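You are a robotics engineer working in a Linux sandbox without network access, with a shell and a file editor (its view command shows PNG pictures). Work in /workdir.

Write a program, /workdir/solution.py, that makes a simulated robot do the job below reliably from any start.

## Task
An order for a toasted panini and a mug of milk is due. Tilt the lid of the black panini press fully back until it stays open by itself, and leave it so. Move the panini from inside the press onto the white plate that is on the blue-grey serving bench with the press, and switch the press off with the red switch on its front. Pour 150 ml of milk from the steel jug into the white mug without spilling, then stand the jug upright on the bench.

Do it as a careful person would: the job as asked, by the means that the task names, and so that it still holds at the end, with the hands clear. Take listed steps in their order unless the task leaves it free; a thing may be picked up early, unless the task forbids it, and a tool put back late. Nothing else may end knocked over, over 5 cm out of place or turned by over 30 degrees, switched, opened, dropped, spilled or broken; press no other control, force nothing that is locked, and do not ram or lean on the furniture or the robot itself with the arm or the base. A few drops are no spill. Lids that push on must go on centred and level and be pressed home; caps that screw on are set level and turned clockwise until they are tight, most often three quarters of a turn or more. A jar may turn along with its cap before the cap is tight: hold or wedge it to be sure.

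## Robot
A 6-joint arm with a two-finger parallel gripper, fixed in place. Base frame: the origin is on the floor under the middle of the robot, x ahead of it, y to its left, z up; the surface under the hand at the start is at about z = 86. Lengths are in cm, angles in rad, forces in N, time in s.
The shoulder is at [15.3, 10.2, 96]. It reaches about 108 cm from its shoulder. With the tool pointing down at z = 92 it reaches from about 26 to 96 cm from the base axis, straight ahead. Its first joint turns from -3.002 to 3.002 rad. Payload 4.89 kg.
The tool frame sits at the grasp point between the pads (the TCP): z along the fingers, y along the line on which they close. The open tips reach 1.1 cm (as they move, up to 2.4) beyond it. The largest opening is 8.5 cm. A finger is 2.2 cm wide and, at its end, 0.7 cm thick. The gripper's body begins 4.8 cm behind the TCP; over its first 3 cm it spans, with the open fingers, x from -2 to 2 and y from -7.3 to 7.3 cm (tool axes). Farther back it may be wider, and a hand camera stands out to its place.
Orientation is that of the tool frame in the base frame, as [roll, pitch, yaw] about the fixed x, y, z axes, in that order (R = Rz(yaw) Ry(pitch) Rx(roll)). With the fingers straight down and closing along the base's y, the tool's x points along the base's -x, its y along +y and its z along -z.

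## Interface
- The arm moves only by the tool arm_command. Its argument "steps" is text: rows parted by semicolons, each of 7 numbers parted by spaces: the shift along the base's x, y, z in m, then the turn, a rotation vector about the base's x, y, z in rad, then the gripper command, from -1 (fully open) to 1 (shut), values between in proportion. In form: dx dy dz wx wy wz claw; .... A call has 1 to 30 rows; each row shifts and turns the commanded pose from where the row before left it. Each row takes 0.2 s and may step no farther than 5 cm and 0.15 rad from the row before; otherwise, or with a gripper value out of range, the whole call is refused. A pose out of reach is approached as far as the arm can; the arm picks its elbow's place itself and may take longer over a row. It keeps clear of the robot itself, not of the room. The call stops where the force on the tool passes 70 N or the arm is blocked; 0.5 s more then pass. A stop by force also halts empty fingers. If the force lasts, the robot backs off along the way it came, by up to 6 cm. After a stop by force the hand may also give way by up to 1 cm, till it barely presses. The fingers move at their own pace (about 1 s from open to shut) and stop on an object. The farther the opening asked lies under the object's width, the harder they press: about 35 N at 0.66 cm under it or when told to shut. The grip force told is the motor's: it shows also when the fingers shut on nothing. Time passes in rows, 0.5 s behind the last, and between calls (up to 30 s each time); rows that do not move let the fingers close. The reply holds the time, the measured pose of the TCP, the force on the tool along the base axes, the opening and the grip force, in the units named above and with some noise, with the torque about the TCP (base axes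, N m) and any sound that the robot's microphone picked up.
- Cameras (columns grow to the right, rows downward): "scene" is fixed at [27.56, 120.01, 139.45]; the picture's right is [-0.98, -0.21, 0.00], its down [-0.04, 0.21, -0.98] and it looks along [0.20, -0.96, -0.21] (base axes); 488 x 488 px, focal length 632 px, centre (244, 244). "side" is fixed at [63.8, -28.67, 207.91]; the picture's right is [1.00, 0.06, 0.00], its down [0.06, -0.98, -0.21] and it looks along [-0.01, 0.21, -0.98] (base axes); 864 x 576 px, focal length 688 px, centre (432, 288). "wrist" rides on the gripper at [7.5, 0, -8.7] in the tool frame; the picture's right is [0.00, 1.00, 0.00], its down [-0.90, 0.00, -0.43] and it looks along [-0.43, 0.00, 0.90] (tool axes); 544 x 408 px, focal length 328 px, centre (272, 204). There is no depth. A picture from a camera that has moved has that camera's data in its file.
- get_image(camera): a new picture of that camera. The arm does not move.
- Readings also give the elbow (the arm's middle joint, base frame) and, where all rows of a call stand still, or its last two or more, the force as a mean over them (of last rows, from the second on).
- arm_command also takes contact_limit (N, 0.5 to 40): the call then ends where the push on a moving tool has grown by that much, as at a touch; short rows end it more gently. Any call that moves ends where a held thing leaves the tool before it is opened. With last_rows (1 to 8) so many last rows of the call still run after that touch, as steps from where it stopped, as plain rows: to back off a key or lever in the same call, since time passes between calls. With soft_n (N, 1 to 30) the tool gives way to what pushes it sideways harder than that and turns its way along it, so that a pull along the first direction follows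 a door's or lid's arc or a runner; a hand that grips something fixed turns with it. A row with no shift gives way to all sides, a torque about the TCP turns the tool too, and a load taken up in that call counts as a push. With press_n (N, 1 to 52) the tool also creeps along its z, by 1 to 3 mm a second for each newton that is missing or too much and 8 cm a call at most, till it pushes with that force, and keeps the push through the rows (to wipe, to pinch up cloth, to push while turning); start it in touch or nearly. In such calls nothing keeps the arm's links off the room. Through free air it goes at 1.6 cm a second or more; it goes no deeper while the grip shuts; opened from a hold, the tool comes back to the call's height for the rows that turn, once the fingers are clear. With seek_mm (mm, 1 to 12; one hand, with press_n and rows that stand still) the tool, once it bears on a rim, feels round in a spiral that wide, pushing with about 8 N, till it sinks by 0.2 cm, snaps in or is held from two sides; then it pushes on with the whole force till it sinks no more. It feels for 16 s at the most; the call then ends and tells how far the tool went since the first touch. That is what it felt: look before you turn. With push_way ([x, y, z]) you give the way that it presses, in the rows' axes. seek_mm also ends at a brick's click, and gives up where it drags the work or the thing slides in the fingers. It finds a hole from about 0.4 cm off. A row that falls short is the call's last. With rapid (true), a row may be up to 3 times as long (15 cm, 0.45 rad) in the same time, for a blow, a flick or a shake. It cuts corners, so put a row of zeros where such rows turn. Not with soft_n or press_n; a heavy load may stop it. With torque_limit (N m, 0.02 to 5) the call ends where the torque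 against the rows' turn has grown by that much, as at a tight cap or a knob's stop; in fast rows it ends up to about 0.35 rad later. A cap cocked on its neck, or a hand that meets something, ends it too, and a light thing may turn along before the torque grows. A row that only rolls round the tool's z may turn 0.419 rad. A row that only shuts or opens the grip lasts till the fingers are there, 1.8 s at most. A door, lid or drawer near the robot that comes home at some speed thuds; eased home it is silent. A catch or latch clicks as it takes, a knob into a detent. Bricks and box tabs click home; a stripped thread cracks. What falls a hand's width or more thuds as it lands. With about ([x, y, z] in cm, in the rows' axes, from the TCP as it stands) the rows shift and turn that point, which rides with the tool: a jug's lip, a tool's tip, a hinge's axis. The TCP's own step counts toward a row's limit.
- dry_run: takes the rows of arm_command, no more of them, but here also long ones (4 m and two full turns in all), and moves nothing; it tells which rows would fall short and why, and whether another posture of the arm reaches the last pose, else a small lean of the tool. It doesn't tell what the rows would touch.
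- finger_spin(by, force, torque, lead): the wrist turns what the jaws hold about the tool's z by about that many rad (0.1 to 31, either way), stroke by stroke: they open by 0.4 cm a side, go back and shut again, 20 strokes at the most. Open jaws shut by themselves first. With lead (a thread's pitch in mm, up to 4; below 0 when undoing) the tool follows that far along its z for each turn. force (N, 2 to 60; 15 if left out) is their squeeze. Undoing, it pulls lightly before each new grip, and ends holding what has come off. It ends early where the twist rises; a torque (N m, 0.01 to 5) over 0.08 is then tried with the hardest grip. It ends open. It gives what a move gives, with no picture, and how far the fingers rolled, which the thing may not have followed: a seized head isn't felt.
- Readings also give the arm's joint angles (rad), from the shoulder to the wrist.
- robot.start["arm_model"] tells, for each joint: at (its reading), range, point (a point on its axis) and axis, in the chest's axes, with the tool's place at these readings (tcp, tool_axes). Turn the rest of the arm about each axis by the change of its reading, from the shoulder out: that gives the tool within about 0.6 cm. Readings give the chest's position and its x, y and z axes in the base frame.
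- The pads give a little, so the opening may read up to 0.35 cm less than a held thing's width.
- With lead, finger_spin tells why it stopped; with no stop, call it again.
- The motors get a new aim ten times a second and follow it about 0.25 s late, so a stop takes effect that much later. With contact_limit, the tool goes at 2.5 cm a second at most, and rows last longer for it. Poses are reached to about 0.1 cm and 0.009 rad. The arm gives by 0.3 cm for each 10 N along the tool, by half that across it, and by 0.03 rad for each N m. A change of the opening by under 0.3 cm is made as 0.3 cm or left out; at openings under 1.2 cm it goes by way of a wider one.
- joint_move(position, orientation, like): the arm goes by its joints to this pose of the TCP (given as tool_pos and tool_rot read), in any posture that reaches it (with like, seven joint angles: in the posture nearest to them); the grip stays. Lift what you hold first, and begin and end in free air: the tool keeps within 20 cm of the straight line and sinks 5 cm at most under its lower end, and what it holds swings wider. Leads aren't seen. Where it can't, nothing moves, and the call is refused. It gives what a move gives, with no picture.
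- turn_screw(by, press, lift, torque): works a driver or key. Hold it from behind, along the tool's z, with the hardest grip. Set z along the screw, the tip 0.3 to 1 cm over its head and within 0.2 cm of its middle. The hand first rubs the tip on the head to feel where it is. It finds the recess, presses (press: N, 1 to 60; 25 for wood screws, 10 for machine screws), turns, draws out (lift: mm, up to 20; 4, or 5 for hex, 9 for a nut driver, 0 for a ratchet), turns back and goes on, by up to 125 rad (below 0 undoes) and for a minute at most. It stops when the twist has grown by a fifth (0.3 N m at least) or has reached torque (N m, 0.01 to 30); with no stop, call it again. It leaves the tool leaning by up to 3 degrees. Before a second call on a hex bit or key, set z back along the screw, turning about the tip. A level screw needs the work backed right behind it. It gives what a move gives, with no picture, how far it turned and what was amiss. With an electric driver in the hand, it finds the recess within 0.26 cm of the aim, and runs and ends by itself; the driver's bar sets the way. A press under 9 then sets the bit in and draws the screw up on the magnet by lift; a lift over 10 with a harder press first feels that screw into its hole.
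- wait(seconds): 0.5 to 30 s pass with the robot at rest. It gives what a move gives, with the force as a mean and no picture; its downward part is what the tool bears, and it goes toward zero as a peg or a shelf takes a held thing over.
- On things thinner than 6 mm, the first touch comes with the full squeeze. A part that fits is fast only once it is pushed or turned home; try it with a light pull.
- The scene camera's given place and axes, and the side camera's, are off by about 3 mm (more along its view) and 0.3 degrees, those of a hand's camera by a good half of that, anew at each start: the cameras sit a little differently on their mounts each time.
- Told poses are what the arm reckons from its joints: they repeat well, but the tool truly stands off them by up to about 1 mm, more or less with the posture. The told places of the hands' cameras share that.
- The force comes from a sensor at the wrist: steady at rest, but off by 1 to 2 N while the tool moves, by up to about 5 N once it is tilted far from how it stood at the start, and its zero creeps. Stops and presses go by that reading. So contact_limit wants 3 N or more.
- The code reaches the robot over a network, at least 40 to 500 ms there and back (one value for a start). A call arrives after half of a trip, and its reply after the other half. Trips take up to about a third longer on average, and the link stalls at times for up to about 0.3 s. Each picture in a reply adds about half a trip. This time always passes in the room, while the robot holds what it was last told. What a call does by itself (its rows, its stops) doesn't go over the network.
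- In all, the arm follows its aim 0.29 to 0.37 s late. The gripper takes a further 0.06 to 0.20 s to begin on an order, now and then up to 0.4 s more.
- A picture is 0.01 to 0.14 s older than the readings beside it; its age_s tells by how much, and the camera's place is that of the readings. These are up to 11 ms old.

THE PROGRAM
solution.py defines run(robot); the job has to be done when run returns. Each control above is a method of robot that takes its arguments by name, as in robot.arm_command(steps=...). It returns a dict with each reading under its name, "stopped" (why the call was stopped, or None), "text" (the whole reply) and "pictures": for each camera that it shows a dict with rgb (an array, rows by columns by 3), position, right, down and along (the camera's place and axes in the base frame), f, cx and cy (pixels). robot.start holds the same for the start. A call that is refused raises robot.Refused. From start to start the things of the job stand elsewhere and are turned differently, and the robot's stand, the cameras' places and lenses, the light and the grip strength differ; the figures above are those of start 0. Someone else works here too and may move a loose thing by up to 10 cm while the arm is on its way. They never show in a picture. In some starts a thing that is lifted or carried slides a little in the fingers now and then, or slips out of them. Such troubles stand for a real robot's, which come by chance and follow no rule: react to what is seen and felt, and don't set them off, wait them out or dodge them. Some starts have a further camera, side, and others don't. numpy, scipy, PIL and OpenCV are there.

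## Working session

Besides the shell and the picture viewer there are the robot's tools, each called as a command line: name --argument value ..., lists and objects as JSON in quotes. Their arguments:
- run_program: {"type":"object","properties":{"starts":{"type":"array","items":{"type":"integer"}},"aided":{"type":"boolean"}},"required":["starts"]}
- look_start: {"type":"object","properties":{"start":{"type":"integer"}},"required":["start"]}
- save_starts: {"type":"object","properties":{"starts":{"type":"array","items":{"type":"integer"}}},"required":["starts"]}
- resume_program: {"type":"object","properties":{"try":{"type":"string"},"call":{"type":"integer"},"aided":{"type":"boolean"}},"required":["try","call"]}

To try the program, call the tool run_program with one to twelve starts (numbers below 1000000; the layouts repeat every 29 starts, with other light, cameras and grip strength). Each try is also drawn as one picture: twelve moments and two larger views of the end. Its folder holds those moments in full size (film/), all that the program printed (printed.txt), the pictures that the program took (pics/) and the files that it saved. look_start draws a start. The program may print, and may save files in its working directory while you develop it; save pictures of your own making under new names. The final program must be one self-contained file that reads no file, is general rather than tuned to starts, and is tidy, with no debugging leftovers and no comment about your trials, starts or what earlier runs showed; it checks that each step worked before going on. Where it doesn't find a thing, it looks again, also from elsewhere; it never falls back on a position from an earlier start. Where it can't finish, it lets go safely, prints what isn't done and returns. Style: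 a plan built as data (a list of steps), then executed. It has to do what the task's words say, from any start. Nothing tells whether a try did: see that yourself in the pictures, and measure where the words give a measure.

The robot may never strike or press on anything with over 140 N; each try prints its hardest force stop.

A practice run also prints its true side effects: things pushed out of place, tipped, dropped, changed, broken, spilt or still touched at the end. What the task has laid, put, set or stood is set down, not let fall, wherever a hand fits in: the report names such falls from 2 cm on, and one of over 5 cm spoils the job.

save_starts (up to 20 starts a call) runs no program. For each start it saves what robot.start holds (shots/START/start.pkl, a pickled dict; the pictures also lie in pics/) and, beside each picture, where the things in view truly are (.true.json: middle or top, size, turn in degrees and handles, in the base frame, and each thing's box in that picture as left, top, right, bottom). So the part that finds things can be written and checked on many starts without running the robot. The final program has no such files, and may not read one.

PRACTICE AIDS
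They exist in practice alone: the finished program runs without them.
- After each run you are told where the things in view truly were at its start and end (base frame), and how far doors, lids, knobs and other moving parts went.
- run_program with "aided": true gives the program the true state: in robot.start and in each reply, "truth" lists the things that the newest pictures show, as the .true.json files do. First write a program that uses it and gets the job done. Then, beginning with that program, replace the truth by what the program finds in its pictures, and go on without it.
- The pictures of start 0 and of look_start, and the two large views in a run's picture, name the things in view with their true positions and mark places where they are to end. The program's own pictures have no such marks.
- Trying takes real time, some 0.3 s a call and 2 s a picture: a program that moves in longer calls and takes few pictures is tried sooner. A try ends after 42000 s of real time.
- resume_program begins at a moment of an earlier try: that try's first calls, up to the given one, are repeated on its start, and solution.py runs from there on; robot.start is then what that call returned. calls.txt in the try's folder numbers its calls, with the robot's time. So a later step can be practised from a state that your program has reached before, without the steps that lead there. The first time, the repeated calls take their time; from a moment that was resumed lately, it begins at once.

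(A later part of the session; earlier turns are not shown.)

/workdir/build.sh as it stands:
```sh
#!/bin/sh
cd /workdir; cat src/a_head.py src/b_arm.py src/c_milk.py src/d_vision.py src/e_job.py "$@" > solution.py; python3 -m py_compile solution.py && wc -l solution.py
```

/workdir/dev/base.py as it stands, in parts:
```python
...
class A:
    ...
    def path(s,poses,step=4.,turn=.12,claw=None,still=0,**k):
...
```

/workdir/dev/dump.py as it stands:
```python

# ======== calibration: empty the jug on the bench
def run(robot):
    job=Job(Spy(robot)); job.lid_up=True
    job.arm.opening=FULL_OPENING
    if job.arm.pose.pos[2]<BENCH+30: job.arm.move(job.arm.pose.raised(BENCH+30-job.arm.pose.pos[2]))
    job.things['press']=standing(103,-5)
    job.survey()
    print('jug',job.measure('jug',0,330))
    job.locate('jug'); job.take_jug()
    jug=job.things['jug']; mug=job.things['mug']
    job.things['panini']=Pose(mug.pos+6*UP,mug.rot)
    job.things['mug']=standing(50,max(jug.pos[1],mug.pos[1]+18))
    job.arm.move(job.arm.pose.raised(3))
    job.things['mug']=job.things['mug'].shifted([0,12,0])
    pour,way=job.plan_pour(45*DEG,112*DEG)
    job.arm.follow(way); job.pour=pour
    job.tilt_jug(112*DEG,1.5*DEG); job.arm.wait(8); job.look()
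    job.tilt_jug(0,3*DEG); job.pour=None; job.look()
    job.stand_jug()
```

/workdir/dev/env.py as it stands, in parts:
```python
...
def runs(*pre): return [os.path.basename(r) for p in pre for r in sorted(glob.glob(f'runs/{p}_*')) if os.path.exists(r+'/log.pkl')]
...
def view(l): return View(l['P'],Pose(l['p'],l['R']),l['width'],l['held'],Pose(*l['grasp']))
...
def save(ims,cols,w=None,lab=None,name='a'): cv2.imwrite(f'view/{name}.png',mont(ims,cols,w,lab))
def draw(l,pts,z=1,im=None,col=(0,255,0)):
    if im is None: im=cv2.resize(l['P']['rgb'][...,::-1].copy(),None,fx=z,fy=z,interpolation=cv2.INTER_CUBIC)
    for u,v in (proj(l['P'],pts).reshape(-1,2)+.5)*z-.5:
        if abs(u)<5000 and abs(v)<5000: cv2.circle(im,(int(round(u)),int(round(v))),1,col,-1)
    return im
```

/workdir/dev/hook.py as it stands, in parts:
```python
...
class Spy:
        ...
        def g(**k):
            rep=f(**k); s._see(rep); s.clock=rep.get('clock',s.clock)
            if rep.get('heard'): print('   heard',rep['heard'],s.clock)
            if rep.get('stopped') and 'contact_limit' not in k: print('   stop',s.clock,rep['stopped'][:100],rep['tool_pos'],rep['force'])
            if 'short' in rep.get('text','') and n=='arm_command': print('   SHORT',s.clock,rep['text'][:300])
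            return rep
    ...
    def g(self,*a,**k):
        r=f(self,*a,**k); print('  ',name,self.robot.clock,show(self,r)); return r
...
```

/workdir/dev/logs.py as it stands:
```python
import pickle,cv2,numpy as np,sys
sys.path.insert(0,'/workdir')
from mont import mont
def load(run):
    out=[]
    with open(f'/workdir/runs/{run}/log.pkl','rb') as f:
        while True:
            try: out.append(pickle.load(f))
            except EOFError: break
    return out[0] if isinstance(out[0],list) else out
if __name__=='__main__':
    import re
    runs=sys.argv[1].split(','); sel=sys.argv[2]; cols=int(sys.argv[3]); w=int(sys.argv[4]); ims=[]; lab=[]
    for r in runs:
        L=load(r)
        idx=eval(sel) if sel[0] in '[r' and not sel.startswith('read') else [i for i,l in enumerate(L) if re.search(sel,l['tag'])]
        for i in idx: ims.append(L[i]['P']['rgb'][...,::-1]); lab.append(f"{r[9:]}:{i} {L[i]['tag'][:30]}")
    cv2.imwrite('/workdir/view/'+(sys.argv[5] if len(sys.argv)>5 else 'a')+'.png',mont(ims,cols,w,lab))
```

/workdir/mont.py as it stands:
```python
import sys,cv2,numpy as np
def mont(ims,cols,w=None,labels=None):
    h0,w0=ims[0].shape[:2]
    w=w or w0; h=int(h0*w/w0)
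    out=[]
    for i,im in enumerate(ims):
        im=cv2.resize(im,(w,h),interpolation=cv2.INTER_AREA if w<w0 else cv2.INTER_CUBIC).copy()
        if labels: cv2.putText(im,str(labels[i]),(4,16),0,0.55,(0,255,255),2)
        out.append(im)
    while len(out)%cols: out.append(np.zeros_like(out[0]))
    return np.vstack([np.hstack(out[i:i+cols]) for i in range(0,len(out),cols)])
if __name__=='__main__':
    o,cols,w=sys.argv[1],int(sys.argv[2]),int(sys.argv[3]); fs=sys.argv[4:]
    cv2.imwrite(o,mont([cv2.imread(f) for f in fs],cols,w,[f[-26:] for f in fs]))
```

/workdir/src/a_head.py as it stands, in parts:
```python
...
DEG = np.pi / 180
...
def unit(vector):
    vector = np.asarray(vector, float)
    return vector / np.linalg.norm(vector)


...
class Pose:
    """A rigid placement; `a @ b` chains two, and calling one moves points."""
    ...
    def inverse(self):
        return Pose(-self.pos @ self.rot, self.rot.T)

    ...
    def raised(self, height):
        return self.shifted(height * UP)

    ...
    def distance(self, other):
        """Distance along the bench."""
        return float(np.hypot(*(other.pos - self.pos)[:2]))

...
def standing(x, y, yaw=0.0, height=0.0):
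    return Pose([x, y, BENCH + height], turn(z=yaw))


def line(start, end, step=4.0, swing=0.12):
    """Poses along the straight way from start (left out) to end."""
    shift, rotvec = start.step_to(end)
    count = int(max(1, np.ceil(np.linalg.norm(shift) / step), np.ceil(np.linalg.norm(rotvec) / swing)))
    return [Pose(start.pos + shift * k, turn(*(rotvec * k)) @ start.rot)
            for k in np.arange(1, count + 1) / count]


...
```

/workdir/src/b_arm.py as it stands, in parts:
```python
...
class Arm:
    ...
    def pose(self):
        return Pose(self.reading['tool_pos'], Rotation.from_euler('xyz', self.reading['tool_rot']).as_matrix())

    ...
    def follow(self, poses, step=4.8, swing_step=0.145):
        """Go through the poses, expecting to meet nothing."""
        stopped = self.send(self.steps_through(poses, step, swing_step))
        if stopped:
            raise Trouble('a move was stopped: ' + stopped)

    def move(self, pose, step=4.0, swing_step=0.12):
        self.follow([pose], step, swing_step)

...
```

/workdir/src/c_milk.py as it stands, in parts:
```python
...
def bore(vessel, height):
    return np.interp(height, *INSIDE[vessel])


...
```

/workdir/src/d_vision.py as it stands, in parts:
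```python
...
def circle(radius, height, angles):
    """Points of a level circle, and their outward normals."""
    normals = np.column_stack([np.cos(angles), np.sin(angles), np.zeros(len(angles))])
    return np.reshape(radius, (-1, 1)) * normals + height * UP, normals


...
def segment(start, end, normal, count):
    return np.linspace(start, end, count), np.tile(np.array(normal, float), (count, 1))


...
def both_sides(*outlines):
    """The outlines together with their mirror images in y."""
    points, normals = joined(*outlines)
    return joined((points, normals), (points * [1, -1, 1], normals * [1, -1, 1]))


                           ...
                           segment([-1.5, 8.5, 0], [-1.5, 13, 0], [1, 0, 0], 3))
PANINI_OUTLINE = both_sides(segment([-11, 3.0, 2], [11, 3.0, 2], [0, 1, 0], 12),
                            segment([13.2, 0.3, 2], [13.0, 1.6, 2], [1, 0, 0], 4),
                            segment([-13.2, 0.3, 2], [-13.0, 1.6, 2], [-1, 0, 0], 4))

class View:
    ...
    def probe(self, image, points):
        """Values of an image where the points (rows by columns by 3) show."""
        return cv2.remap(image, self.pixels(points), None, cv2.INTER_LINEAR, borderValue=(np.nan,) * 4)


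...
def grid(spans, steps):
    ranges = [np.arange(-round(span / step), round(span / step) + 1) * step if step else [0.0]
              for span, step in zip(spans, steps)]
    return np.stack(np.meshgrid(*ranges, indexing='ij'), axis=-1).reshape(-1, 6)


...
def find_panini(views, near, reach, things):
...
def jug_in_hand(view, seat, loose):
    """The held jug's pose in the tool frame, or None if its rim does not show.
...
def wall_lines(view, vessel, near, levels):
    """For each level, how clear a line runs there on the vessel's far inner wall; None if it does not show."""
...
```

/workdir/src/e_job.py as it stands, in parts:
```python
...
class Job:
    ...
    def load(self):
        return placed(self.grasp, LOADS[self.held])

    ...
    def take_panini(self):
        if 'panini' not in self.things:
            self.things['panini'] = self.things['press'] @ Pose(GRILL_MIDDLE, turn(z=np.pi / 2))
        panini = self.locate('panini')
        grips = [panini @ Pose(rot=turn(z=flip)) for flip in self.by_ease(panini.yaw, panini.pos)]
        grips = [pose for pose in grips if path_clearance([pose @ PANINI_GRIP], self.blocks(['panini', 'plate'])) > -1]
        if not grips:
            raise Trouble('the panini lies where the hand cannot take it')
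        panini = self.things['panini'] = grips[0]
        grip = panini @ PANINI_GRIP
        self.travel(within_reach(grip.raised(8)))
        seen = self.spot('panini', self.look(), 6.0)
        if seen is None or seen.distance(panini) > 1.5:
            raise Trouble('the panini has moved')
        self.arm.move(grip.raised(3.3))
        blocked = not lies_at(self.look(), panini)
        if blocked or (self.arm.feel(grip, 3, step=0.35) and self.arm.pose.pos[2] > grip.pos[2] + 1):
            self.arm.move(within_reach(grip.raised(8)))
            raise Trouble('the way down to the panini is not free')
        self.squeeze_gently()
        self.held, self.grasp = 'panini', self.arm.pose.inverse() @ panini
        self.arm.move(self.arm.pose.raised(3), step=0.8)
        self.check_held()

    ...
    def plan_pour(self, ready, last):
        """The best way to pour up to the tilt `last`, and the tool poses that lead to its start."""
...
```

```bash
cd /workdir && python3 - <<'E'
exec(open('dev/env.py').read())
L=load('019_start6')
for i in range(6,12):
    l=L[i]; print(i,l['tag'][:25],l['clock'],l['p'].round(1),{k:(v[0].round(1).tolist(),round(Pose(*v).yaw/DEG)) for k,v in l['things'].items() if k=='panini'})
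ims=[]
for i in (7,8):
    l=L[i]; v=view(l); th={k:Pose(*x) for k,x in l['things'].items()}
    p=find_panini([v],th['panini'],14. if i==7 else 6.,th); print(p and p.pos.round(2))
    ims.append(draw(l,p(PANINI_OUTLINE[0]),1.4))
save(ims,2,760)
for r in runs('016','019'):
    L=load(r); seat=None
    for i,l in enumerate(L):
        if l['held']!='jug': seat=None; continue
        v=view(l)
        if seat is None: seat=jug_in_hand(v,Pose(*l['grasp']),False); g=Pose(*l['grasp']); d=g.inverse()@seat; print(r,i,'seat vs grasp',(d([0,0,7])-[0,0,7]).round(2),(Rotation.from_matrix(d.rot).as_rotvec()/DEG).round(1),l['width'],l['squeeze'],end=' ')
        j=Pose(l['p'],l['R'])@Pose(*l['grasp'])
        if j.rot[2,2]<.4:
            s=jug_in_hand(v,seat,True); d=seat.inverse()@s
            print('| told tilt',round(np.arccos(j.rot[2,2])/DEG,1),'roll',round(np.arcsin(j.rot[2,1])/DEG,1),(Rotation.from_matrix(d.rot).as_rotvec()/DEG).round(1),end='')
        if 'stand_jug' in l['tag'] and L[i+1]['held']!='jug': print()
E
```

```text
6 locate:plate<serve_panini 45.2 [ 44.1 -29.2 115.1] {}
7 locate:panini<take_panini 49.8 [ 88.   -3.3 110.5] {'panini': ([87.9, -2.3, 91.8], 90)}
8 take_panini<serve_panini 52.2 [ 88.   -2.3 102.2] {'panini': ([87.9, -2.6, 91.8], -88)}
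9 locate:plate<serve_panini 56.0 [ 44.2 -29.2 115. ] {'panini': ([88.0, -0.8, 91.8], -90)}
10 locate:panini<take_panini 59.8 [ 88.   -1.5 110.6] {'panini': ([88.0, -0.8, 91.8], -90)}
11 locate:panini<take_panini 61.1 [ 88.   -3.5 110.5] {'panini': ([88.0, -2.6, 91.8], -89)}
[87.94 -2.55 91.8 ]
[87.99 -0.77 91.8 ]
016_start0 27 seat vs grasp [-0.05 -0.2  -0.09] [-0.   0.   2.3] 7.75 33.0 
016_start0 46 seat vs grasp [-0.07 -0.06 -0.12] [ 0.  -0.  -0.2] 7.79 32.9 
016_start0 65 seat vs grasp [-0.1  -0.14 -0.12] [-0.   0.  -0.4] 7.75 33.6 
016_start1 23 seat vs grasp [ 0.06 -0.06  0.07] [-0.   0.  -1.5] 7.76 34.9 
016_start1 33 seat vs grasp [0.06 0.   0.06] [-0.  0.  9.] 7.88 32.8 
016_start1 52 seat vs grasp [ 0.14 -0.03  0.04] [ 0.  -0.  -2.6] 7.76 36.0 
016_start1 71 seat vs grasp [-0.02 -0.04  0.05] [-0.  -0.  -2.3] 7.76 35.2 
016_start1 90 seat vs grasp [ 0.03 -0.08  0.05] [-0.  -0.  -3.6] 7.76 35.6 
016_start1 109 seat vs grasp [ 0.01 -0.06 -0.03] [ 0.  -0.  -2.1] 7.8 33.9 
019_start2 25 seat vs grasp [ 0.08 -0.    0.12] [ 0.  -0.   2.2] 7.75 35.2 | told tilt 78.0 roll 0.2 [-0.1  0.9  2.7]
019_start2 46 seat vs grasp [-0.02 -0.03  0.09] [ 0.  -0.   1.7] 7.75 36.7 | told tilt 78.4 roll -0.1 [-0.1 -1.3  4.5]
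019_start2 67 seat vs grasp [0.18 0.07 0.17] [-0.  -0.   0.9] 7.75 36.2 | told tilt 78.8 roll -0.1 [-0.   0.2 -0. ]
019_start3 25 seat vs grasp [ 0.16 -0.03  0.24] [-0.  -0.  -0.2] 7.75 36.8 | told tilt 76.8 roll -0.4 [ 0.   0.5 -1.2]
019_start5 25 seat vs grasp [0.06 0.09 0.07] [ 0.  -0.   3.6] 7.96 20.1 | told tilt 78.3 roll 0.3 [ 0.  -0.5 -1. ]
019_start5 46 seat vs grasp [0.1  0.03 0.08] [-0.  -0.   5.3] 7.76 21.4 | told tilt 78.7 roll -0.1 [ 0.  -0.1 -1. ]
019_start5 67 seat vs grasp [0.08 0.   0.02] [-0.   0.   4.7] 7.76 21.8 
019_start5 76 seat vs grasp [ 0.12 -0.01  0.01] [ 0.  -0.   3.2] 7.76 21.5 | told tilt 78.6 roll -0.3 [-0.  -0.7  0.2]
019_start7 25 seat vs grasp [0.11 0.1  0.18] [-0.   0.  -1.3] 7.75 23.5 | told tilt 75.8 roll 0.4 [-0.  -0.4  0.2]
019_start7 46 seat vs grasp [0.05 0.03 0.2 ] [-0.  -0.  -2.6] 7.8 23.6 | told tilt 76.4 roll 0.3 [-0.  -0.4  0.5]
019_start8 25 seat vs grasp [0.09 0.04 0.08] [-0.   0.   1.9] 7.75 36.8 | told tilt 76.7 roll 0.2 [-0.   0.   0.2]
019_start8 46 seat vs grasp [0.11 0.01 0.02] [ 0. -0.  0.] 7.75 36.3 | told tilt 77.0 roll 0.1 [ 0.  -0.4 -0.2]
```

View /workdir/view/a.png

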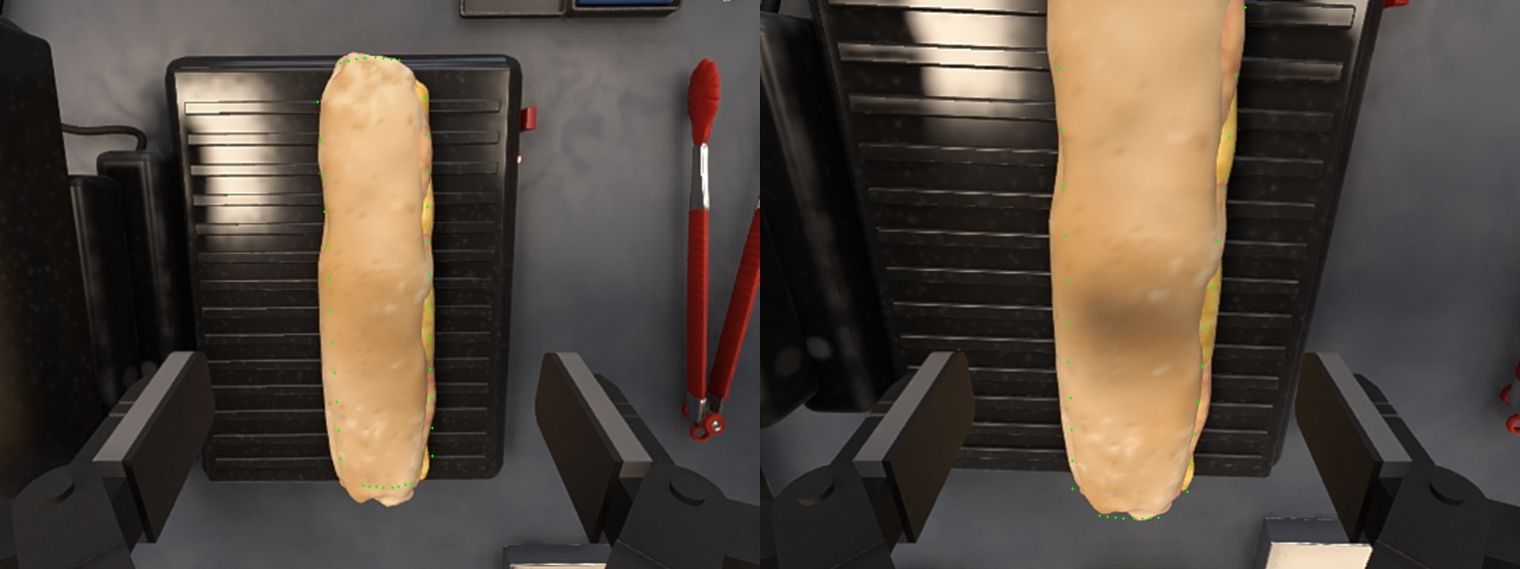

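```bash
cd /workdir && sed -n 94,100p runs/016_start0/calls.txt | tr '\n' ';'; echo; grep -n "wait" runs/019_start7/calls.txt | head; grep -B4 -A4 "17[34]\.[0-9] s wait" runs/019_start7/calls.txt | tr '\n' ';'; cat > dev/t_pan.py <<'E'
exec(open('dev/env.py').read())
data=[]
for r in runs('014','015','016','019'):
    txt=None
    L=load(r)
    for i,l in enumerate(L):
        if 'take_panini' in l['tag'] and l['p'][2]>99 and not (r=='016_start0' and i>8) and i<12:
            th={k:Pose(*x) for k,x in l['things'].items()}
            pr=th['press']; 
            px=round((pr.pos[0]-103.3)/5)*5+88.0; py=round((pr.pos[1]+2)/5)*5-2.0
            data.append((r,i,l,th,np.array([px,py])))
print(len(data))
for end,h in ((13.2,2),(13.6,2),(13.9,2),(14.2,2),(13.4,2.8)):
    PANINI_OUTLINE=both_sides(segment([-11,3.1,2],[11,3.1,2],[0,1,0],12),segment([end,0.3,h],[end-.3,1.6,h],[1,0,0],4),segment([-end,0.3,h],[-end+.3,1.6,h],[-1,0,0],4))
    E={0:[],1:[]}
    for r,i,l,th,t in data:
        p=find_panini([view(l)],standing(*(t+[.7,.4]),np.pi/2),6.,th)
        E[int(l['p'][2]<105)].append(p.pos[:2]-t)
    for k in E:
        e=np.array(E[k]); print(end,h,k,len(e),'mean',e.mean(0).round(2),'min',e.min(0).round(2),'max',e.max(0).round(2))
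E
python3 dev/t_pan.py
```

```text
94 175.7 s get_image;95 177.2 s arm_command;96 183.2 s arm_command;97 186.9 s wait;98 191.5 s arm_command;99 191.7 s get_image;100 197.8 s arm_command;
17:17 40.0 s wait
32:32 63.2 s wait
35:35 66.7 s wait
88:88 174.3 s wait
139:139 279.2 s wait
84 163.2 s arm_command;85 163.4 s get_image;86 164.8 s arm_command;87 170.6 s arm_command;88 174.3 s wait;89 174.4 s get_image;90 179.4 s arm_command;91 179.6 s get_image;92 185.6 s arm_command;42
13.2 2 0 22 mean [-0.13 -0.11] min [-0.64 -0.76] max [0.08 0.41]
13.2 2 1 20 mean [-0.08  0.96] min [-0.38  0.61] max [0.12 1.36]
13.6 2 0 22 mean [-0.12  0.05] min [-0.52 -0.16] max [0.04 0.25]
13.6 2 1 20 mean [-0.07  0.57] min [-0.43  0.25] max [0.12 0.92]
13.9 2 0 22 mean [-0.13  0.01] min [-0.57 -0.18] max [0.05 0.24]
13.9 2 1 20 mean [-0.08  0.3 ] min [-0.42 -0.02] max [0.12 0.56]
14.2 2 0 22 mean [-0.12 -0.06] min [-0.53 -0.6 ] max [0.05 0.27]
14.2 2 1 20 mean [-0.08  0.03] min [-0.38 -0.32] max [0.1  0.31]
13.4 2.8 0 22 mean [-0.13 -0.14] min [-0.53 -0.31] max [0.01 0.1 ]
13.4 2.8 1 20 mean [-0.08 -0.21] min [-0.43 -0.51] max [0.14 0.19]
```

```bash
cd /workdir && python3 - <<'E'
def sub(f,a,b):
    s=open(f).read(); assert s.count(a)==1,(f,a,s.count(a)); open(f,'w').write(s.replace(a,b))
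sub('src/d_vision.py',"""both_sides(segment([-11, 3.0, 2], [11, 3.0, 2], [0, 1, 0], 12),
                            segment([13.2, 0.3, 2], [13.0, 1.6, 2], [1, 0, 0], 4),
                            segment([-13.2, 0.3, 2], [-13.0, 1.6, 2], [-1, 0, 0], 4))""",
"""both_sides(segment([-11, 3.1, 2], [11, 3.1, 2], [0, 1, 0], 12),
                            segment([13.5, 0.3, 2.7], [13.2, 1.6, 2.7], [1, 0, 0], 4),
                            segment([-13.5, 0.3, 2.7], [-13.2, 1.6, 2.7], [-1, 0, 0], 4))""")
sub('src/e_job.py',"if seen is None or seen.distance(panini) > 1.5:","if seen is None or seen.distance(panini) > 2.0:")
E
./build.sh dev/hook.py dev/dump.py; grep "get_image" runs/019_start7/calls.txt | awk '{printf "%s@%s ", $1,$2}'; python3 dev/logs.py 019_start2,019_start3,019_start5,019_start7,019_start8 "[28,29]" 5 380
```

```text
1428 solution.py
2@2.3 4@4.5 6@7.6 8@14.5 10@15.9 20@45.5 22@48.6 24@52.4 26@54.1 28@55.5 39@76.7 41@79.0 47@92.0 48@92.4 50@96.7 58@109.9 60@113.3 62@118.3 64@121.8 66@125.2 68@128.6 70@134.0 72@136.1 74@141.1 78@148.4 80@151.2 83@157.2 85@163.4 89@174.4 91@179.6 93@185.7 95@189.3 101@200.6 103@205.4 105@208.9 107@212.3 109@215.8 111@221.1 113@226.2 115@229.7 117@233.1 119@236.6 121@241.0 123@243.1 125@247.9 129@255.0 131@257.5 134@263.5 136@269.6 140@279.4 142@284.3 144@290.3 146@294.1 152@305.5 154@310.4 156@313.8 158@317.3 160@320.7 162@325.9 164@331.1 166@334.6 168@338.0 170@341.7 172@346.4 
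```

View /workdir/view/a.png

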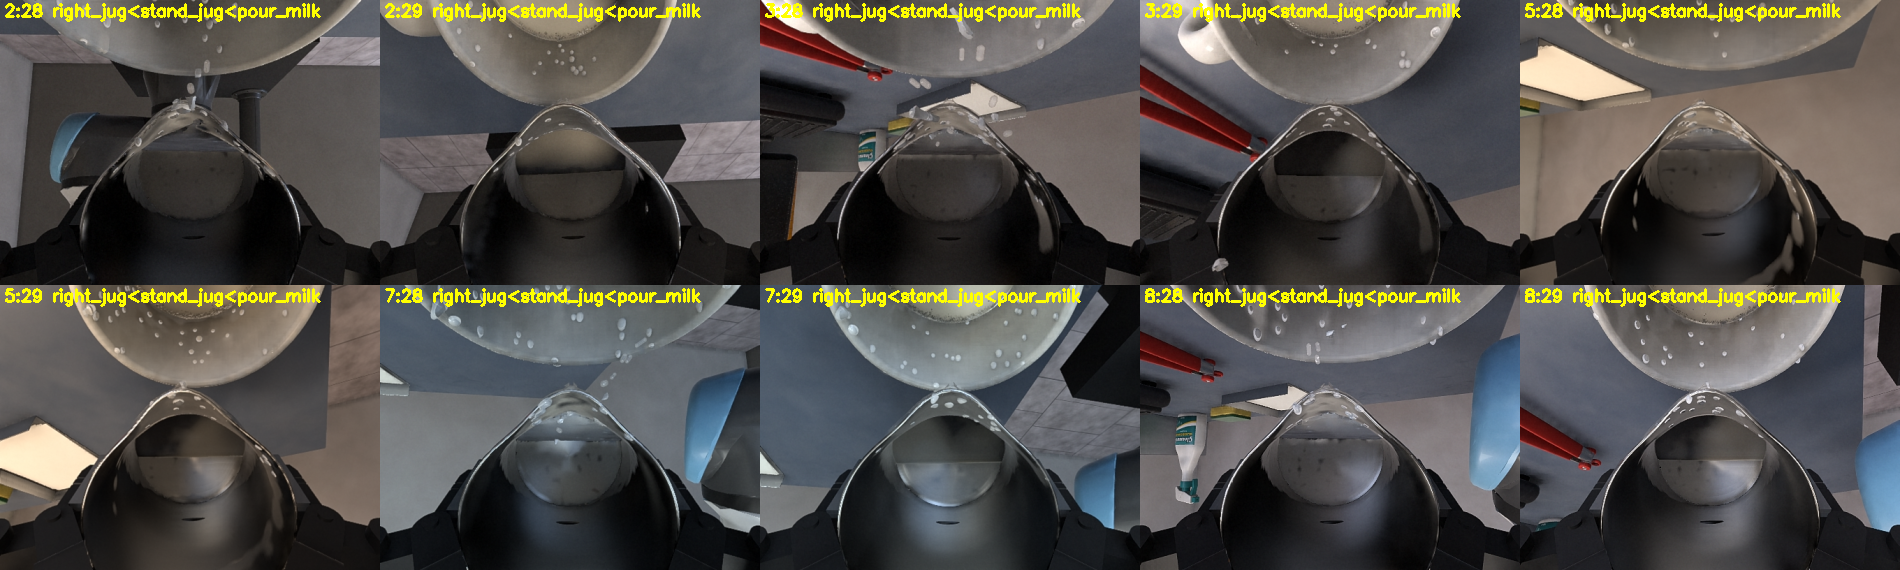

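resume_program --try "019_start7" --call 60

```text
start 7: the program crashed; ended at 169 s after 30 calls; force stops 0; side effects: frothing jug is still touched; picture: runs/020_start7/film.png
truly, at the start (base frame, cm): panini press lid middle [90.4, -7.0, 97.9], turned to 11.5 degrees (shut 0.0, open 100.0); cheese panini middle [88.0, -7.0, 93.6], turned 0.0 degrees; side plate middle [38.6, -29.6, 87.0], turned 15.0 degrees; panini press switch middle [77.9, -18.0, 88.7], turned to 7.0 degrees (shut -7.0, open 7.0); steel milk jug middle [33.1, 18.7, 91.5], turned 113.0 degrees; mug middle [36.8, -4.3, 90.7], turned -151.0 degrees; serving bench top [70.0, -58.3, 86.0], turned -90.0 degrees
truly, at the end (base frame, cm): panini press lid middle [107.9, -7.0, 106.1], turned to 100.0 degrees (shut 0.0, open 100.0); cheese panini middle [38.5, -29.8, 89.7], turned -29.0 degrees; side plate middle [38.6, -29.6, 87.0], turned 15.0 degrees; panini press switch middle [78.0, -18.1, 88.8], turned to -7.0 degrees (shut -7.0, open 7.0); steel milk jug middle [33.2, 18.5, 96.4], turned 114.0 degrees; mug middle [36.8, -4.3, 90.7], turned -151.0 degrees; serving bench top [70.0, -58.3, 86.0], turned -90.0 degrees; paper napkin middle [67.1, 25.8, 86.4], its own corners [[59.5, 34.2, 86.4], [58.7, 18.2, 86.4], [74.7, 17.4, 86.4], [75.5, 33.4, 86.4]], 100% lying open; paper napkin middle [67.4, 26.2, 86.3], its own corners [[59.3, 34.0, 86.3], [59.5, 18.0, 86.3], [75.5, 18.3, 86.3], [75.3, 34.3, 86.3]], 100% lying open; paper napkin middle [67.7, 25.8, 86.2], its own corners [[60.0, 34.1, 86.2], [59.4, 18.1, 86.2], [75.4, 17.5, 86.2], [76.0, 33.5, 86.2]], 100% lying open; paper napkin middle [68.0, 26.2, 86.2], its own corners [[59.7, 33.9, 86.2], [60.3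, 17.9, 86.2], [76.3, 18.5, 86.2], [75.7, 34.5, 86.2]], 100% lying open; napkin tray middle [68.0, 26.0, 87.1], turned -90.0 degrees; tongs middle [64.0, -8.6, 87.5], turned -90.0 degrees
truly, parts that move: panini press lid turns from 0 (shut) to 100 (open) degrees: 11.5 at the start, 11.5 to 100 on the way, 100 at the end; panini press switch turns from -7 (shut) to 7 (open) degrees: 7 at the start, -7 to 7 on the way, -7 at the end; spray bottle trigger turns from 0 (shut) to 20 (open) degrees: -0 at the start, -0 to -0 on the way, -0 at the end
   measure jug 215.6 146.1
jug 215.62035162195556
Traceback (most recent call last):
  File "solution.py", line 1424, in run
    pour,way=job.plan_pour(45*DEG,112*DEG)
             ~~~~~~~~~~~~~^^^^^^^^^^^^^^^^
  File "solution.py", line 1166, in plan_pour
    raise Trouble('there is no free way to pour into the mug')
<run_path>.Trouble: there is no free way to pour into the mug
```

resume_program --try "019_start7" --call 121

```text
start 7: the program crashed; ended at 297 s after 30 calls; force stops 0; side effects: frothing jug is still touched; picture: runs/021_start7/film.png
truly, at the start (base frame, cm): panini press lid middle [90.4, -7.0, 97.9], turned to 11.5 degrees (shut 0.0, open 100.0); cheese panini middle [88.0, -7.0, 93.6], turned 0.0 degrees; side plate middle [38.6, -29.6, 87.0], turned 15.0 degrees; panini press switch middle [77.9, -18.0, 88.7], turned to 7.0 degrees (shut -7.0, open 7.0); steel milk jug middle [33.1, 18.7, 91.5], turned 113.0 degrees; mug middle [36.8, -4.3, 90.7], turned -151.0 degrees; serving bench top [70.0, -58.3, 86.0], turned -90.0 degrees
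truly, at the end (base frame, cm): panini press lid middle [107.9, -7.0, 106.1], turned to 100.0 degrees (shut 0.0, open 100.0); cheese panini middle [38.5, -29.8, 89.7], turned -29.0 degrees; side plate middle [38.6, -29.6, 87.0], turned 15.0 degrees; panini press switch middle [78.0, -18.1, 88.8], turned to -7.0 degrees (shut -7.0, open 7.0); steel milk jug middle [33.4, 18.5, 96.4], turned 113.0 degrees; mug middle [36.8, -4.3, 90.7], turned -150.0 degrees; serving bench top [70.0, -58.3, 86.0], turned -90.0 degrees; paper napkin middle [67.1, 25.8, 86.4], its own corners [[59.5, 34.2, 86.4], [58.7, 18.2, 86.4], [74.7, 17.4, 86.4], [75.5, 33.4, 86.4]], 100% lying open; paper napkin middle [67.4, 26.2, 86.3], its own corners [[59.3, 34.0, 86.3], [59.5, 18.0, 86.3], [75.5, 18.3, 86.3], [75.3, 34.3, 86.3]], 100% lying open; paper napkin middle [67.7, 25.8, 86.2], its own corners [[60.0, 34.1, 86.2], [59.4, 18.1, 86.2], [75.4, 17.5, 86.2], [76.0, 33.5, 86.2]], 100% lying open; paper napkin middle [68.0, 26.2, 86.2], its own corners [[59.7, 33.9, 86.2], [60.3, 17.9, 86.2], [76.3, 18.5, 86.2], [75.7, 34.5, 86.2]], 100% lying open; napkin tray middle [68.0, 26.0, 87.1], turned -90.0 degrees; tongs middle [64.0, -8.6, 87.5], turned -90.0 degrees
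truly, parts that move: panini press lid turns from 0 (shut) to 100 (open) degrees: 11.5 at the start, 11.5 to 100 on the way, 100 at the end; panini press switch turns from -7 (shut) to 7 (open) degrees: 7 at the start, -7 to 7 on the way, -7 at the end
   measure jug 76.2 273.3
jug 76.15303172406813
Traceback (most recent call last):
  File "solution.py", line 1424, in run
    pour,way=job.plan_pour(45*DEG,112*DEG)
             ~~~~~~~~~~~~~^^^^^^^^^^^^^^^^
  File "solution.py", line 1166, in plan_pour
    raise Trouble('there is no free way to pour into the mug')
<run_path>.Trouble: there is no free way to pour into the mug
```

```bash
cd /workdir && python3 - <<'E'
s=open('dev/dump.py').read()
a=s.index("    job.things['mug']=standing(50"); b=s.index("    job.arm.follow(way)")
s=s[:a]+"""    job.arm.move(job.arm.pose.raised(3))
    for x,y in ((50,30),(55,20),(45,20),(58,35),(45,40),(40,30),(55,10)):
        job.things['mug']=standing(x,y,0,4)
        try: pour,way=job.plan_pour(45*DEG,104*DEG); break
        except Trouble: pass
"""+s[b:].replace('112*DEG','104*DEG')
open('dev/dump.py','w').write(s)
E
./build.sh dev/hook.py dev/dump.py
```

```text
1429 solution.py
```

resume_program --try "019_start7" --call 121

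```text
start 7: the program ran to its end; ended at 352 s after 46 calls; force stops 0; side effects: spilled 67 ml or g; something was spilt; picture: runs/022_start7/film.png
truly, at the start (base frame, cm): panini press lid middle [90.4, -7.0, 97.9], turned to 11.5 degrees (shut 0.0, open 100.0); cheese panini middle [88.0, -7.0, 93.6], turned 0.0 degrees; side plate middle [38.6, -29.6, 87.0], turned 15.0 degrees; panini press switch middle [77.9, -18.0, 88.7], turned to 7.0 degrees (shut -7.0, open 7.0); steel milk jug middle [33.1, 18.7, 91.5], turned 113.0 degrees; mug middle [36.8, -4.3, 90.7], turned -151.0 degrees; serving bench top [70.0, -58.3, 86.0], turned -90.0 degrees
truly, at the end (base frame, cm): panini press lid middle [107.9, -7.0, 106.1], turned to 100.0 degrees (shut 0.0, open 100.0); cheese panini middle [38.5, -29.8, 89.7], turned -29.0 degrees; side plate middle [38.6, -29.6, 87.0], turned 15.0 degrees; panini press switch middle [78.0, -18.1, 88.8], turned to -7.0 degrees (shut -7.0, open 7.0); steel milk jug middle [33.5, 18.5, 91.5], turned 114.0 degrees; mug middle [36.8, -4.3, 90.7], turned -150.0 degrees; serving bench top [70.0, -58.3, 86.0], turned -90.0 degrees; paper napkin middle [67.1, 25.8, 86.4], its own corners [[59.5, 34.2, 86.4], [58.7, 18.2, 86.2], [74.7, 17.4, 86.4], [75.5, 33.4, 86.4]], 100% lying open; paper napkin middle [67.4, 26.2, 86.3], its own corners [[59.3, 34.0, 86.3], [59.5, 18.1, 86.3], [75.5, 18.3, 86.3], [75.3, 34.3, 86.3]], 100% lying open; paper napkin middle [67.7, 25.8, 86.2], its own corners [[60.0, 34.1, 86.2], [59.4, 18.1, 86.2], [75.4, 17.5, 86.2], [76.0, 33.5, 86.2]], 100% lying open; paper napkin middle [68.0, 26.2, 86.2], its own corners [[59.7, 33.9, 86.2], [60.3, 17.9, 86.2], [76.3, 18.5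, 86.2], [75.7, 34.5, 86.2]], 100% lying open; napkin tray middle [68.0, 26.0, 87.1], turned -90.0 degrees; tongs middle [64.0, -8.6, 87.5], turned -90.0 degrees
truly, parts that move: panini press lid turns from 0 (shut) to 100 (open) degrees: 11.5 at the start, 11.5 to 100 on the way, 100 at the end; panini press switch turns from -7 (shut) to 7 (open) degrees: 7 at the start, -7 to 7 on the way, -7 at the end
   measure jug 77.9 273.1
jug 77.90826859474225
```

```bash
cd /workdir; python3 - <<'E'
exec(open('dev/env.py').read())
ims=[];lab=[]
for r in ('018_start0','022_start7'):
    L=load(r)
    idx=[i for i,l in enumerate(L) if l['tag'].startswith('measure')][:2]+[i for i,l in enumerate(L) if l['held']=='jug'][1:3]
    for i in idx:
        im=L[i]['P']['rgb'][...,::-1]
        if L[i]['tag'].startswith('measure'): im=cv2.resize(im[90:270,152:392],(544,408),interpolation=cv2.INTER_CUBIC)
        ims.append(cv2.convertScaleAbs(im,alpha=1.6)); lab.append(f"{r} {i} {L[i]['tag'][:12]}")
save(ims,4,480,lab)
E
```

```text
(no output)
```

View /workdir/view/a.png

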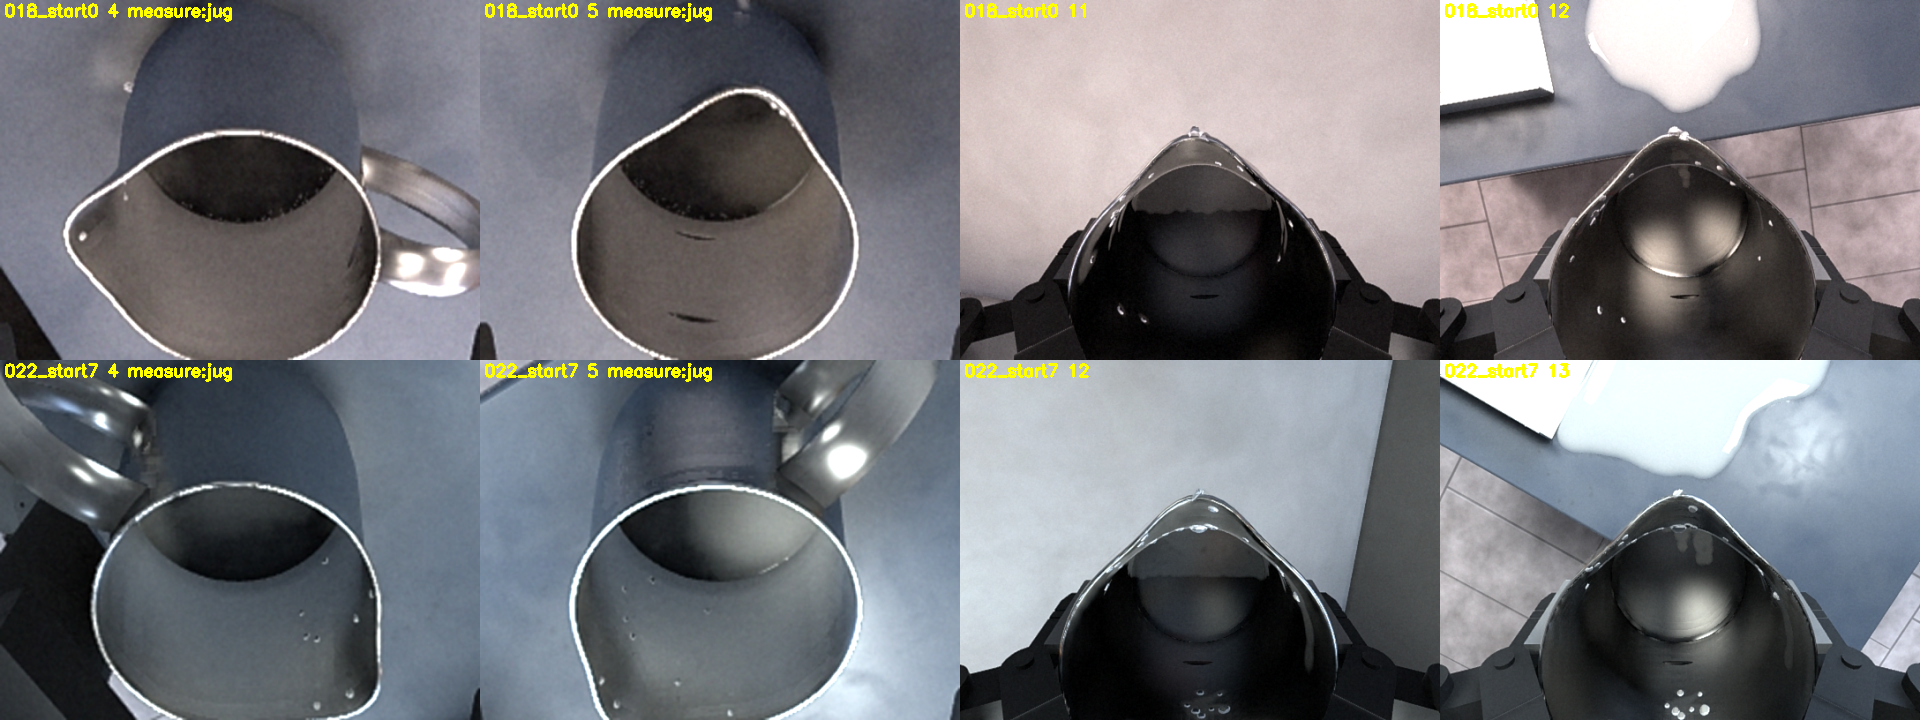

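```bash
cd /workdir && for r in 019_start2 019_start3; do python3 - $r <<'E'
import sys; sys.path.insert(0,'dev')
from logs import load
r=sys.argv[1]; L=load(r); calls=[l.split()[0] for l in open(f'runs/{r}/calls.txt') if 'get_image' in l]
print(r,[(calls[i],l['tag'][:24]) for i,l in enumerate(L) if l['tag'].startswith('locate:jug<measure') ][:2])
E
done
```

```text
019_start2 [('60', 'locate:jug<measure:jug<g'), ('104', 'locate:jug<measure:jug<g')]
019_start3 [('60', 'locate:jug<measure:jug<g'), ('103', 'locate:jug<measure:jug<g')]
```

resume_program --try "019_start7" --call 60

```text
start 7: the program ran to its end; ended at 228 s after 46 calls; force stops 0; side effects: spilled 205 ml or g; something was spilt; picture: runs/023_start7/film.png
truly, at the start (base frame, cm): panini press lid middle [90.4, -7.0, 97.9], turned to 11.5 degrees (shut 0.0, open 100.0); cheese panini middle [88.0, -7.0, 93.6], turned 0.0 degrees; side plate middle [38.6, -29.6, 87.0], turned 15.0 degrees; panini press switch middle [77.9, -18.0, 88.7], turned to 7.0 degrees (shut -7.0, open 7.0); steel milk jug middle [33.1, 18.7, 91.5], turned 113.0 degrees; mug middle [36.8, -4.3, 90.7], turned -151.0 degrees; serving bench top [70.0, -58.3, 86.0], turned -90.0 degrees
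truly, at the end (base frame, cm): panini press lid middle [107.9, -7.0, 106.1], turned to 100.0 degrees (shut 0.0, open 100.0); cheese panini middle [38.5, -29.8, 89.7], turned -29.0 degrees; side plate middle [38.6, -29.6, 87.0], turned 15.0 degrees; panini press switch middle [78.0, -18.1, 88.8], turned to -7.0 degrees (shut -7.0, open 7.0); steel milk jug middle [33.4, 18.6, 91.5], turned 113.0 degrees; mug middle [36.8, -4.3, 90.7], turned -151.0 degrees; serving bench top [70.0, -58.3, 86.0], turned -90.0 degrees; paper napkin middle [67.1, 25.8, 86.4], its own corners [[59.5, 34.2, 86.4], [58.7, 18.2, 86.2], [74.7, 17.4, 86.4], [75.5, 33.4, 86.4]], 100% lying open; paper napkin middle [67.4, 26.2, 86.3], its own corners [[59.3, 34.0, 86.3], [59.5, 18.1, 86.2], [75.5, 18.3, 86.3], [75.3, 34.3, 86.3]], 100% lying open; paper napkin middle [67.7, 25.8, 86.2], its own corners [[60.0, 34.1, 86.2], [59.4, 18.1, 86.2], [75.4, 17.5, 86.2], [76.0, 33.5, 86.2]], 100% lying open; paper napkin middle [68.0, 26.2, 86.2], its own corners [[59.7, 33.9, 86.2], [60.3, 17.9, 86.2], [76.3, 18.5, 86.2], [75.7, 34.5, 86.2]], 100% lying open; napkin tray middle [68.0, 26.0, 87.1], turned -90.0 degrees; tongs middle [64.0, -8.6, 87.5], turned -90.0 degrees
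truly, parts that move: panini press lid turns from 0 (shut) to 100 (open) degrees: 11.5 at the start, 11.5 to 100 on the way, 100 at the end; panini press switch turns from -7 (shut) to 7 (open) degrees: 7 at the start, -7 to 7 on the way, -7 at the end
   measure jug 215.6 148.3
jug 215.62035162195556
```

```bash
cd /workdir; cat > dev/t_prof.py <<'E'
exec(open('dev/env.py').read())
import matplotlib; matplotlib.use('Agg'); import matplotlib.pyplot as plt
vessel=sys.argv[1]; nth=int(sys.argv[2]); R=runs(*sys.argv[3:])
fig,ax=plt.subplots(2,4,figsize=(18,8)); ax=iter(ax.flat)
_fit=fit; P=[]
def fit(*a,**k): r=_fit(*a,**k); P.append(r); return r
for r in R:
    L=[l for l in load(r) if l['tag'].startswith('measure:'+vessel)][4*nth:4*nth+4]
    if not L: continue
    a=next(ax); levels=np.arange(2.5,5.5,0.02); P.clear()
    near=Pose(*L[0]['things'][vessel]); out=[]
    for l in L:
        v=view(l); w=wall_lines(v,vessel,near,levels); pose=P[-1][0]
        away=-pose.inverse()(v.camera.pos); arc=np.arctan2(away[1],away[0])+np.linspace(-40,40,61)*DEG
        wall=v.probe(v.bare_shade,pose([circle(bore(vessel,z),z,arc)[0] for z in levels]))
        a.plot(levels,w); a.plot(levels,wall.mean(1)-wall.mean(),':')
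        d=pose.pos-near.pos; u=unit((near.pos-v.camera.pos)*[1,1,0])
        out.append(f"r{d@u:+.2f} z{d[2]:+.2f} L{levels[w.argmax()]:.2f}")
    a.set_title(r); a.grid(); print(r,round(L[0]['P']['f']),' | '.join(out))
plt.tight_layout(); plt.savefig('view/a.png',dpi=80)
E
python3 dev/t_prof.py jug 0 016 019
```

```text
Traceback (most recent call last):
  File "/workdir/dev/t_prof.py", line 2, in <module>
    import matplotlib; matplotlib.use('Agg'); import matplotlib.pyplot as plt
    ^^^^^^^^^^^^^^^^^
ModuleNotFoundError: No module named 'matplotlib'
```

View /workdir/view/a.png

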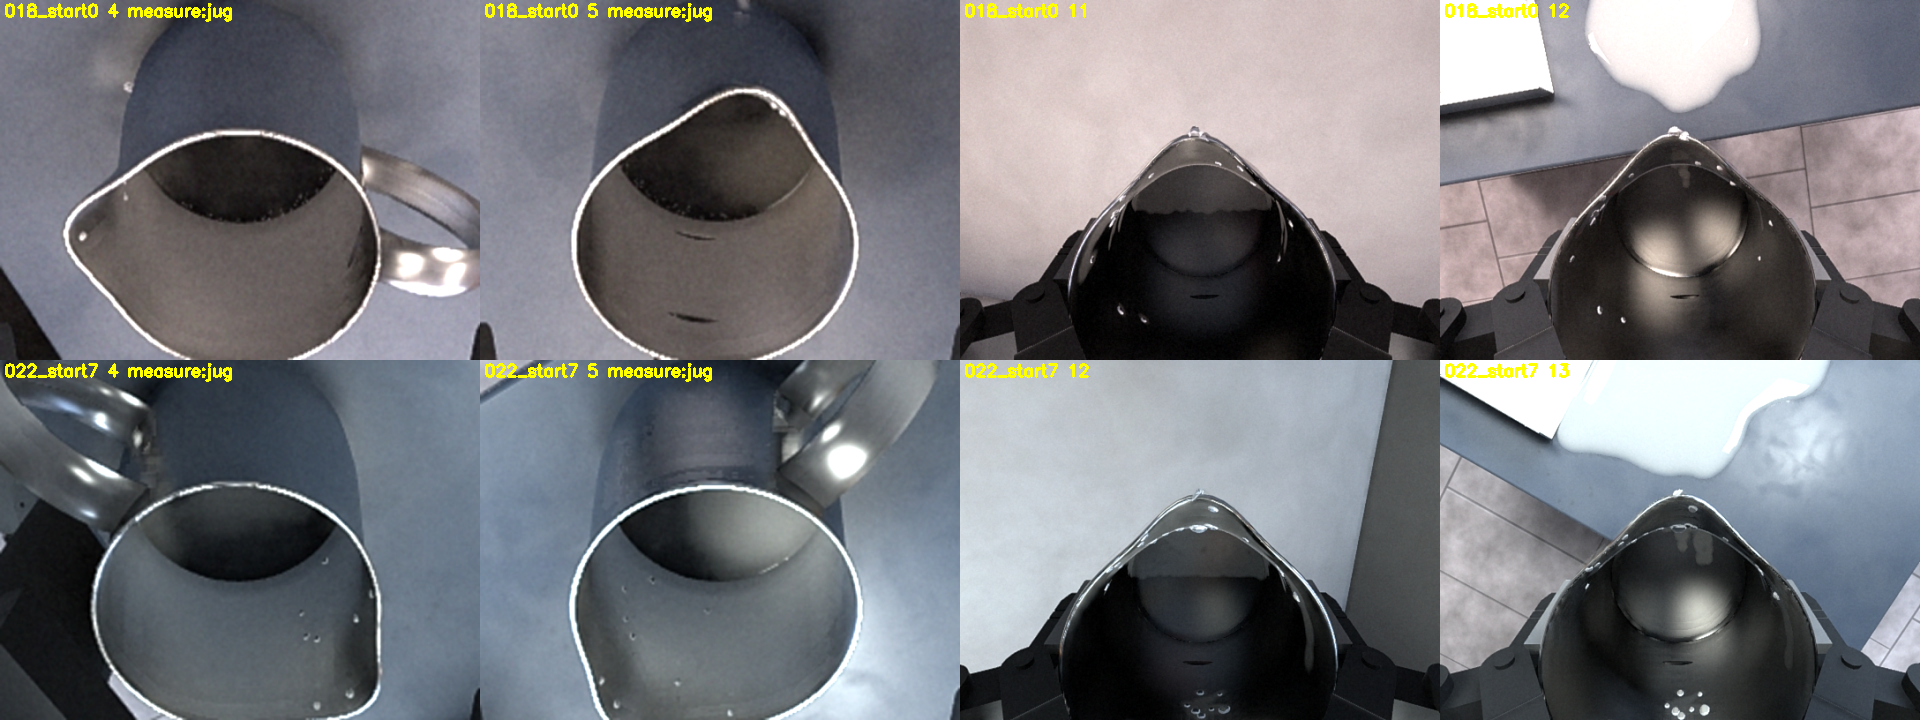

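```bash
cd /workdir && cat > dev/t_prof.py <<'E'
exec(open('dev/env.py').read())
vessel=sys.argv[1]; nth=int(sys.argv[2]); R=runs(*sys.argv[3:])
_fit=fit; P=[]; ims=[]; lab=[]
def fit(*a,**k): r=_fit(*a,**k); P.append(r); return r
for r in R:
    L=[l for l in load(r) if l['tag'].startswith('measure:'+vessel)][4*nth:4*nth+4]
    if not L: continue
    levels=np.arange(2.5,5.5,0.02); P.clear(); im=np.full((260,450,3),255,np.uint8)
    for z in (3,4,5): cv2.line(im,(int((z-2.5)*150),0),(int((z-2.5)*150),260),(200,200,200))
    near=Pose(*L[0]['things'][vessel]); out=[]
    for l,c in zip(L,((255,0,0),(0,160,0),(0,0,255),(0,0,0))):
        v=view(l); w=wall_lines(v,vessel,near,levels); pose=P[-1][0]
        cv2.polylines(im,[np.column_stack([(levels-2.5)*150,255-250*w]).astype(np.int32)],False,c)
        d=pose.pos-near.pos; u=unit((near.pos-v.camera.pos)*[1,1,0])
        out.append(f"r{d@u:+.2f} z{d[2]:+.2f} L{levels[w.argmax()]:.2f}")
    ims.append(im); lab.append(r); print(r,round(L[0]['P']['f']),' | '.join(out))
save(ims,4,400,lab)
E
python3 dev/t_prof.py jug 0 016 019
```

```text
016_start0 328 r+0.28 z-0.22 L4.08 | r+0.02 z-0.17 L4.20 | r-0.13 z-0.19 L4.08 | r+0.06 z-0.11 L4.14
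016_start1 328 r+0.15 z-0.04 L4.06 | r+0.15 z-0.03 L4.00 | r-0.03 z-0.01 L4.06 | r-0.18 z+0.12 L4.08
019_start2 328 r+0.02 z+0.04 L3.86 | r-0.06 z+0.06 L3.98 | r-0.03 z+0.09 L4.02 | r-0.04 z+0.17 L4.02
019_start3 328 r-0.10 z+0.03 L4.16 | r+0.11 z-0.01 L4.08 | r-0.31 z+0.08 L4.20 | r-0.44 z+0.01 L4.30
019_start5 328 r-0.15 z-0.08 L3.96 | r+0.10 z-0.17 L3.80 | r-0.30 z-0.04 L4.04 | r-0.52 z+0.05 L3.98
019_start7 328 r-0.05 z+0.09 L4.34 | r-0.09 z+0.09 L4.34 | r-0.08 z+0.22 L4.16 | r-0.11 z+0.24 L4.26
019_start8 328 r-0.07 z+0.04 L4.24 | r-0.10 z+0.08 L4.14 | r-0.01 z+0.03 L4.22 | r-0.01 z+0.08 L4.16
```

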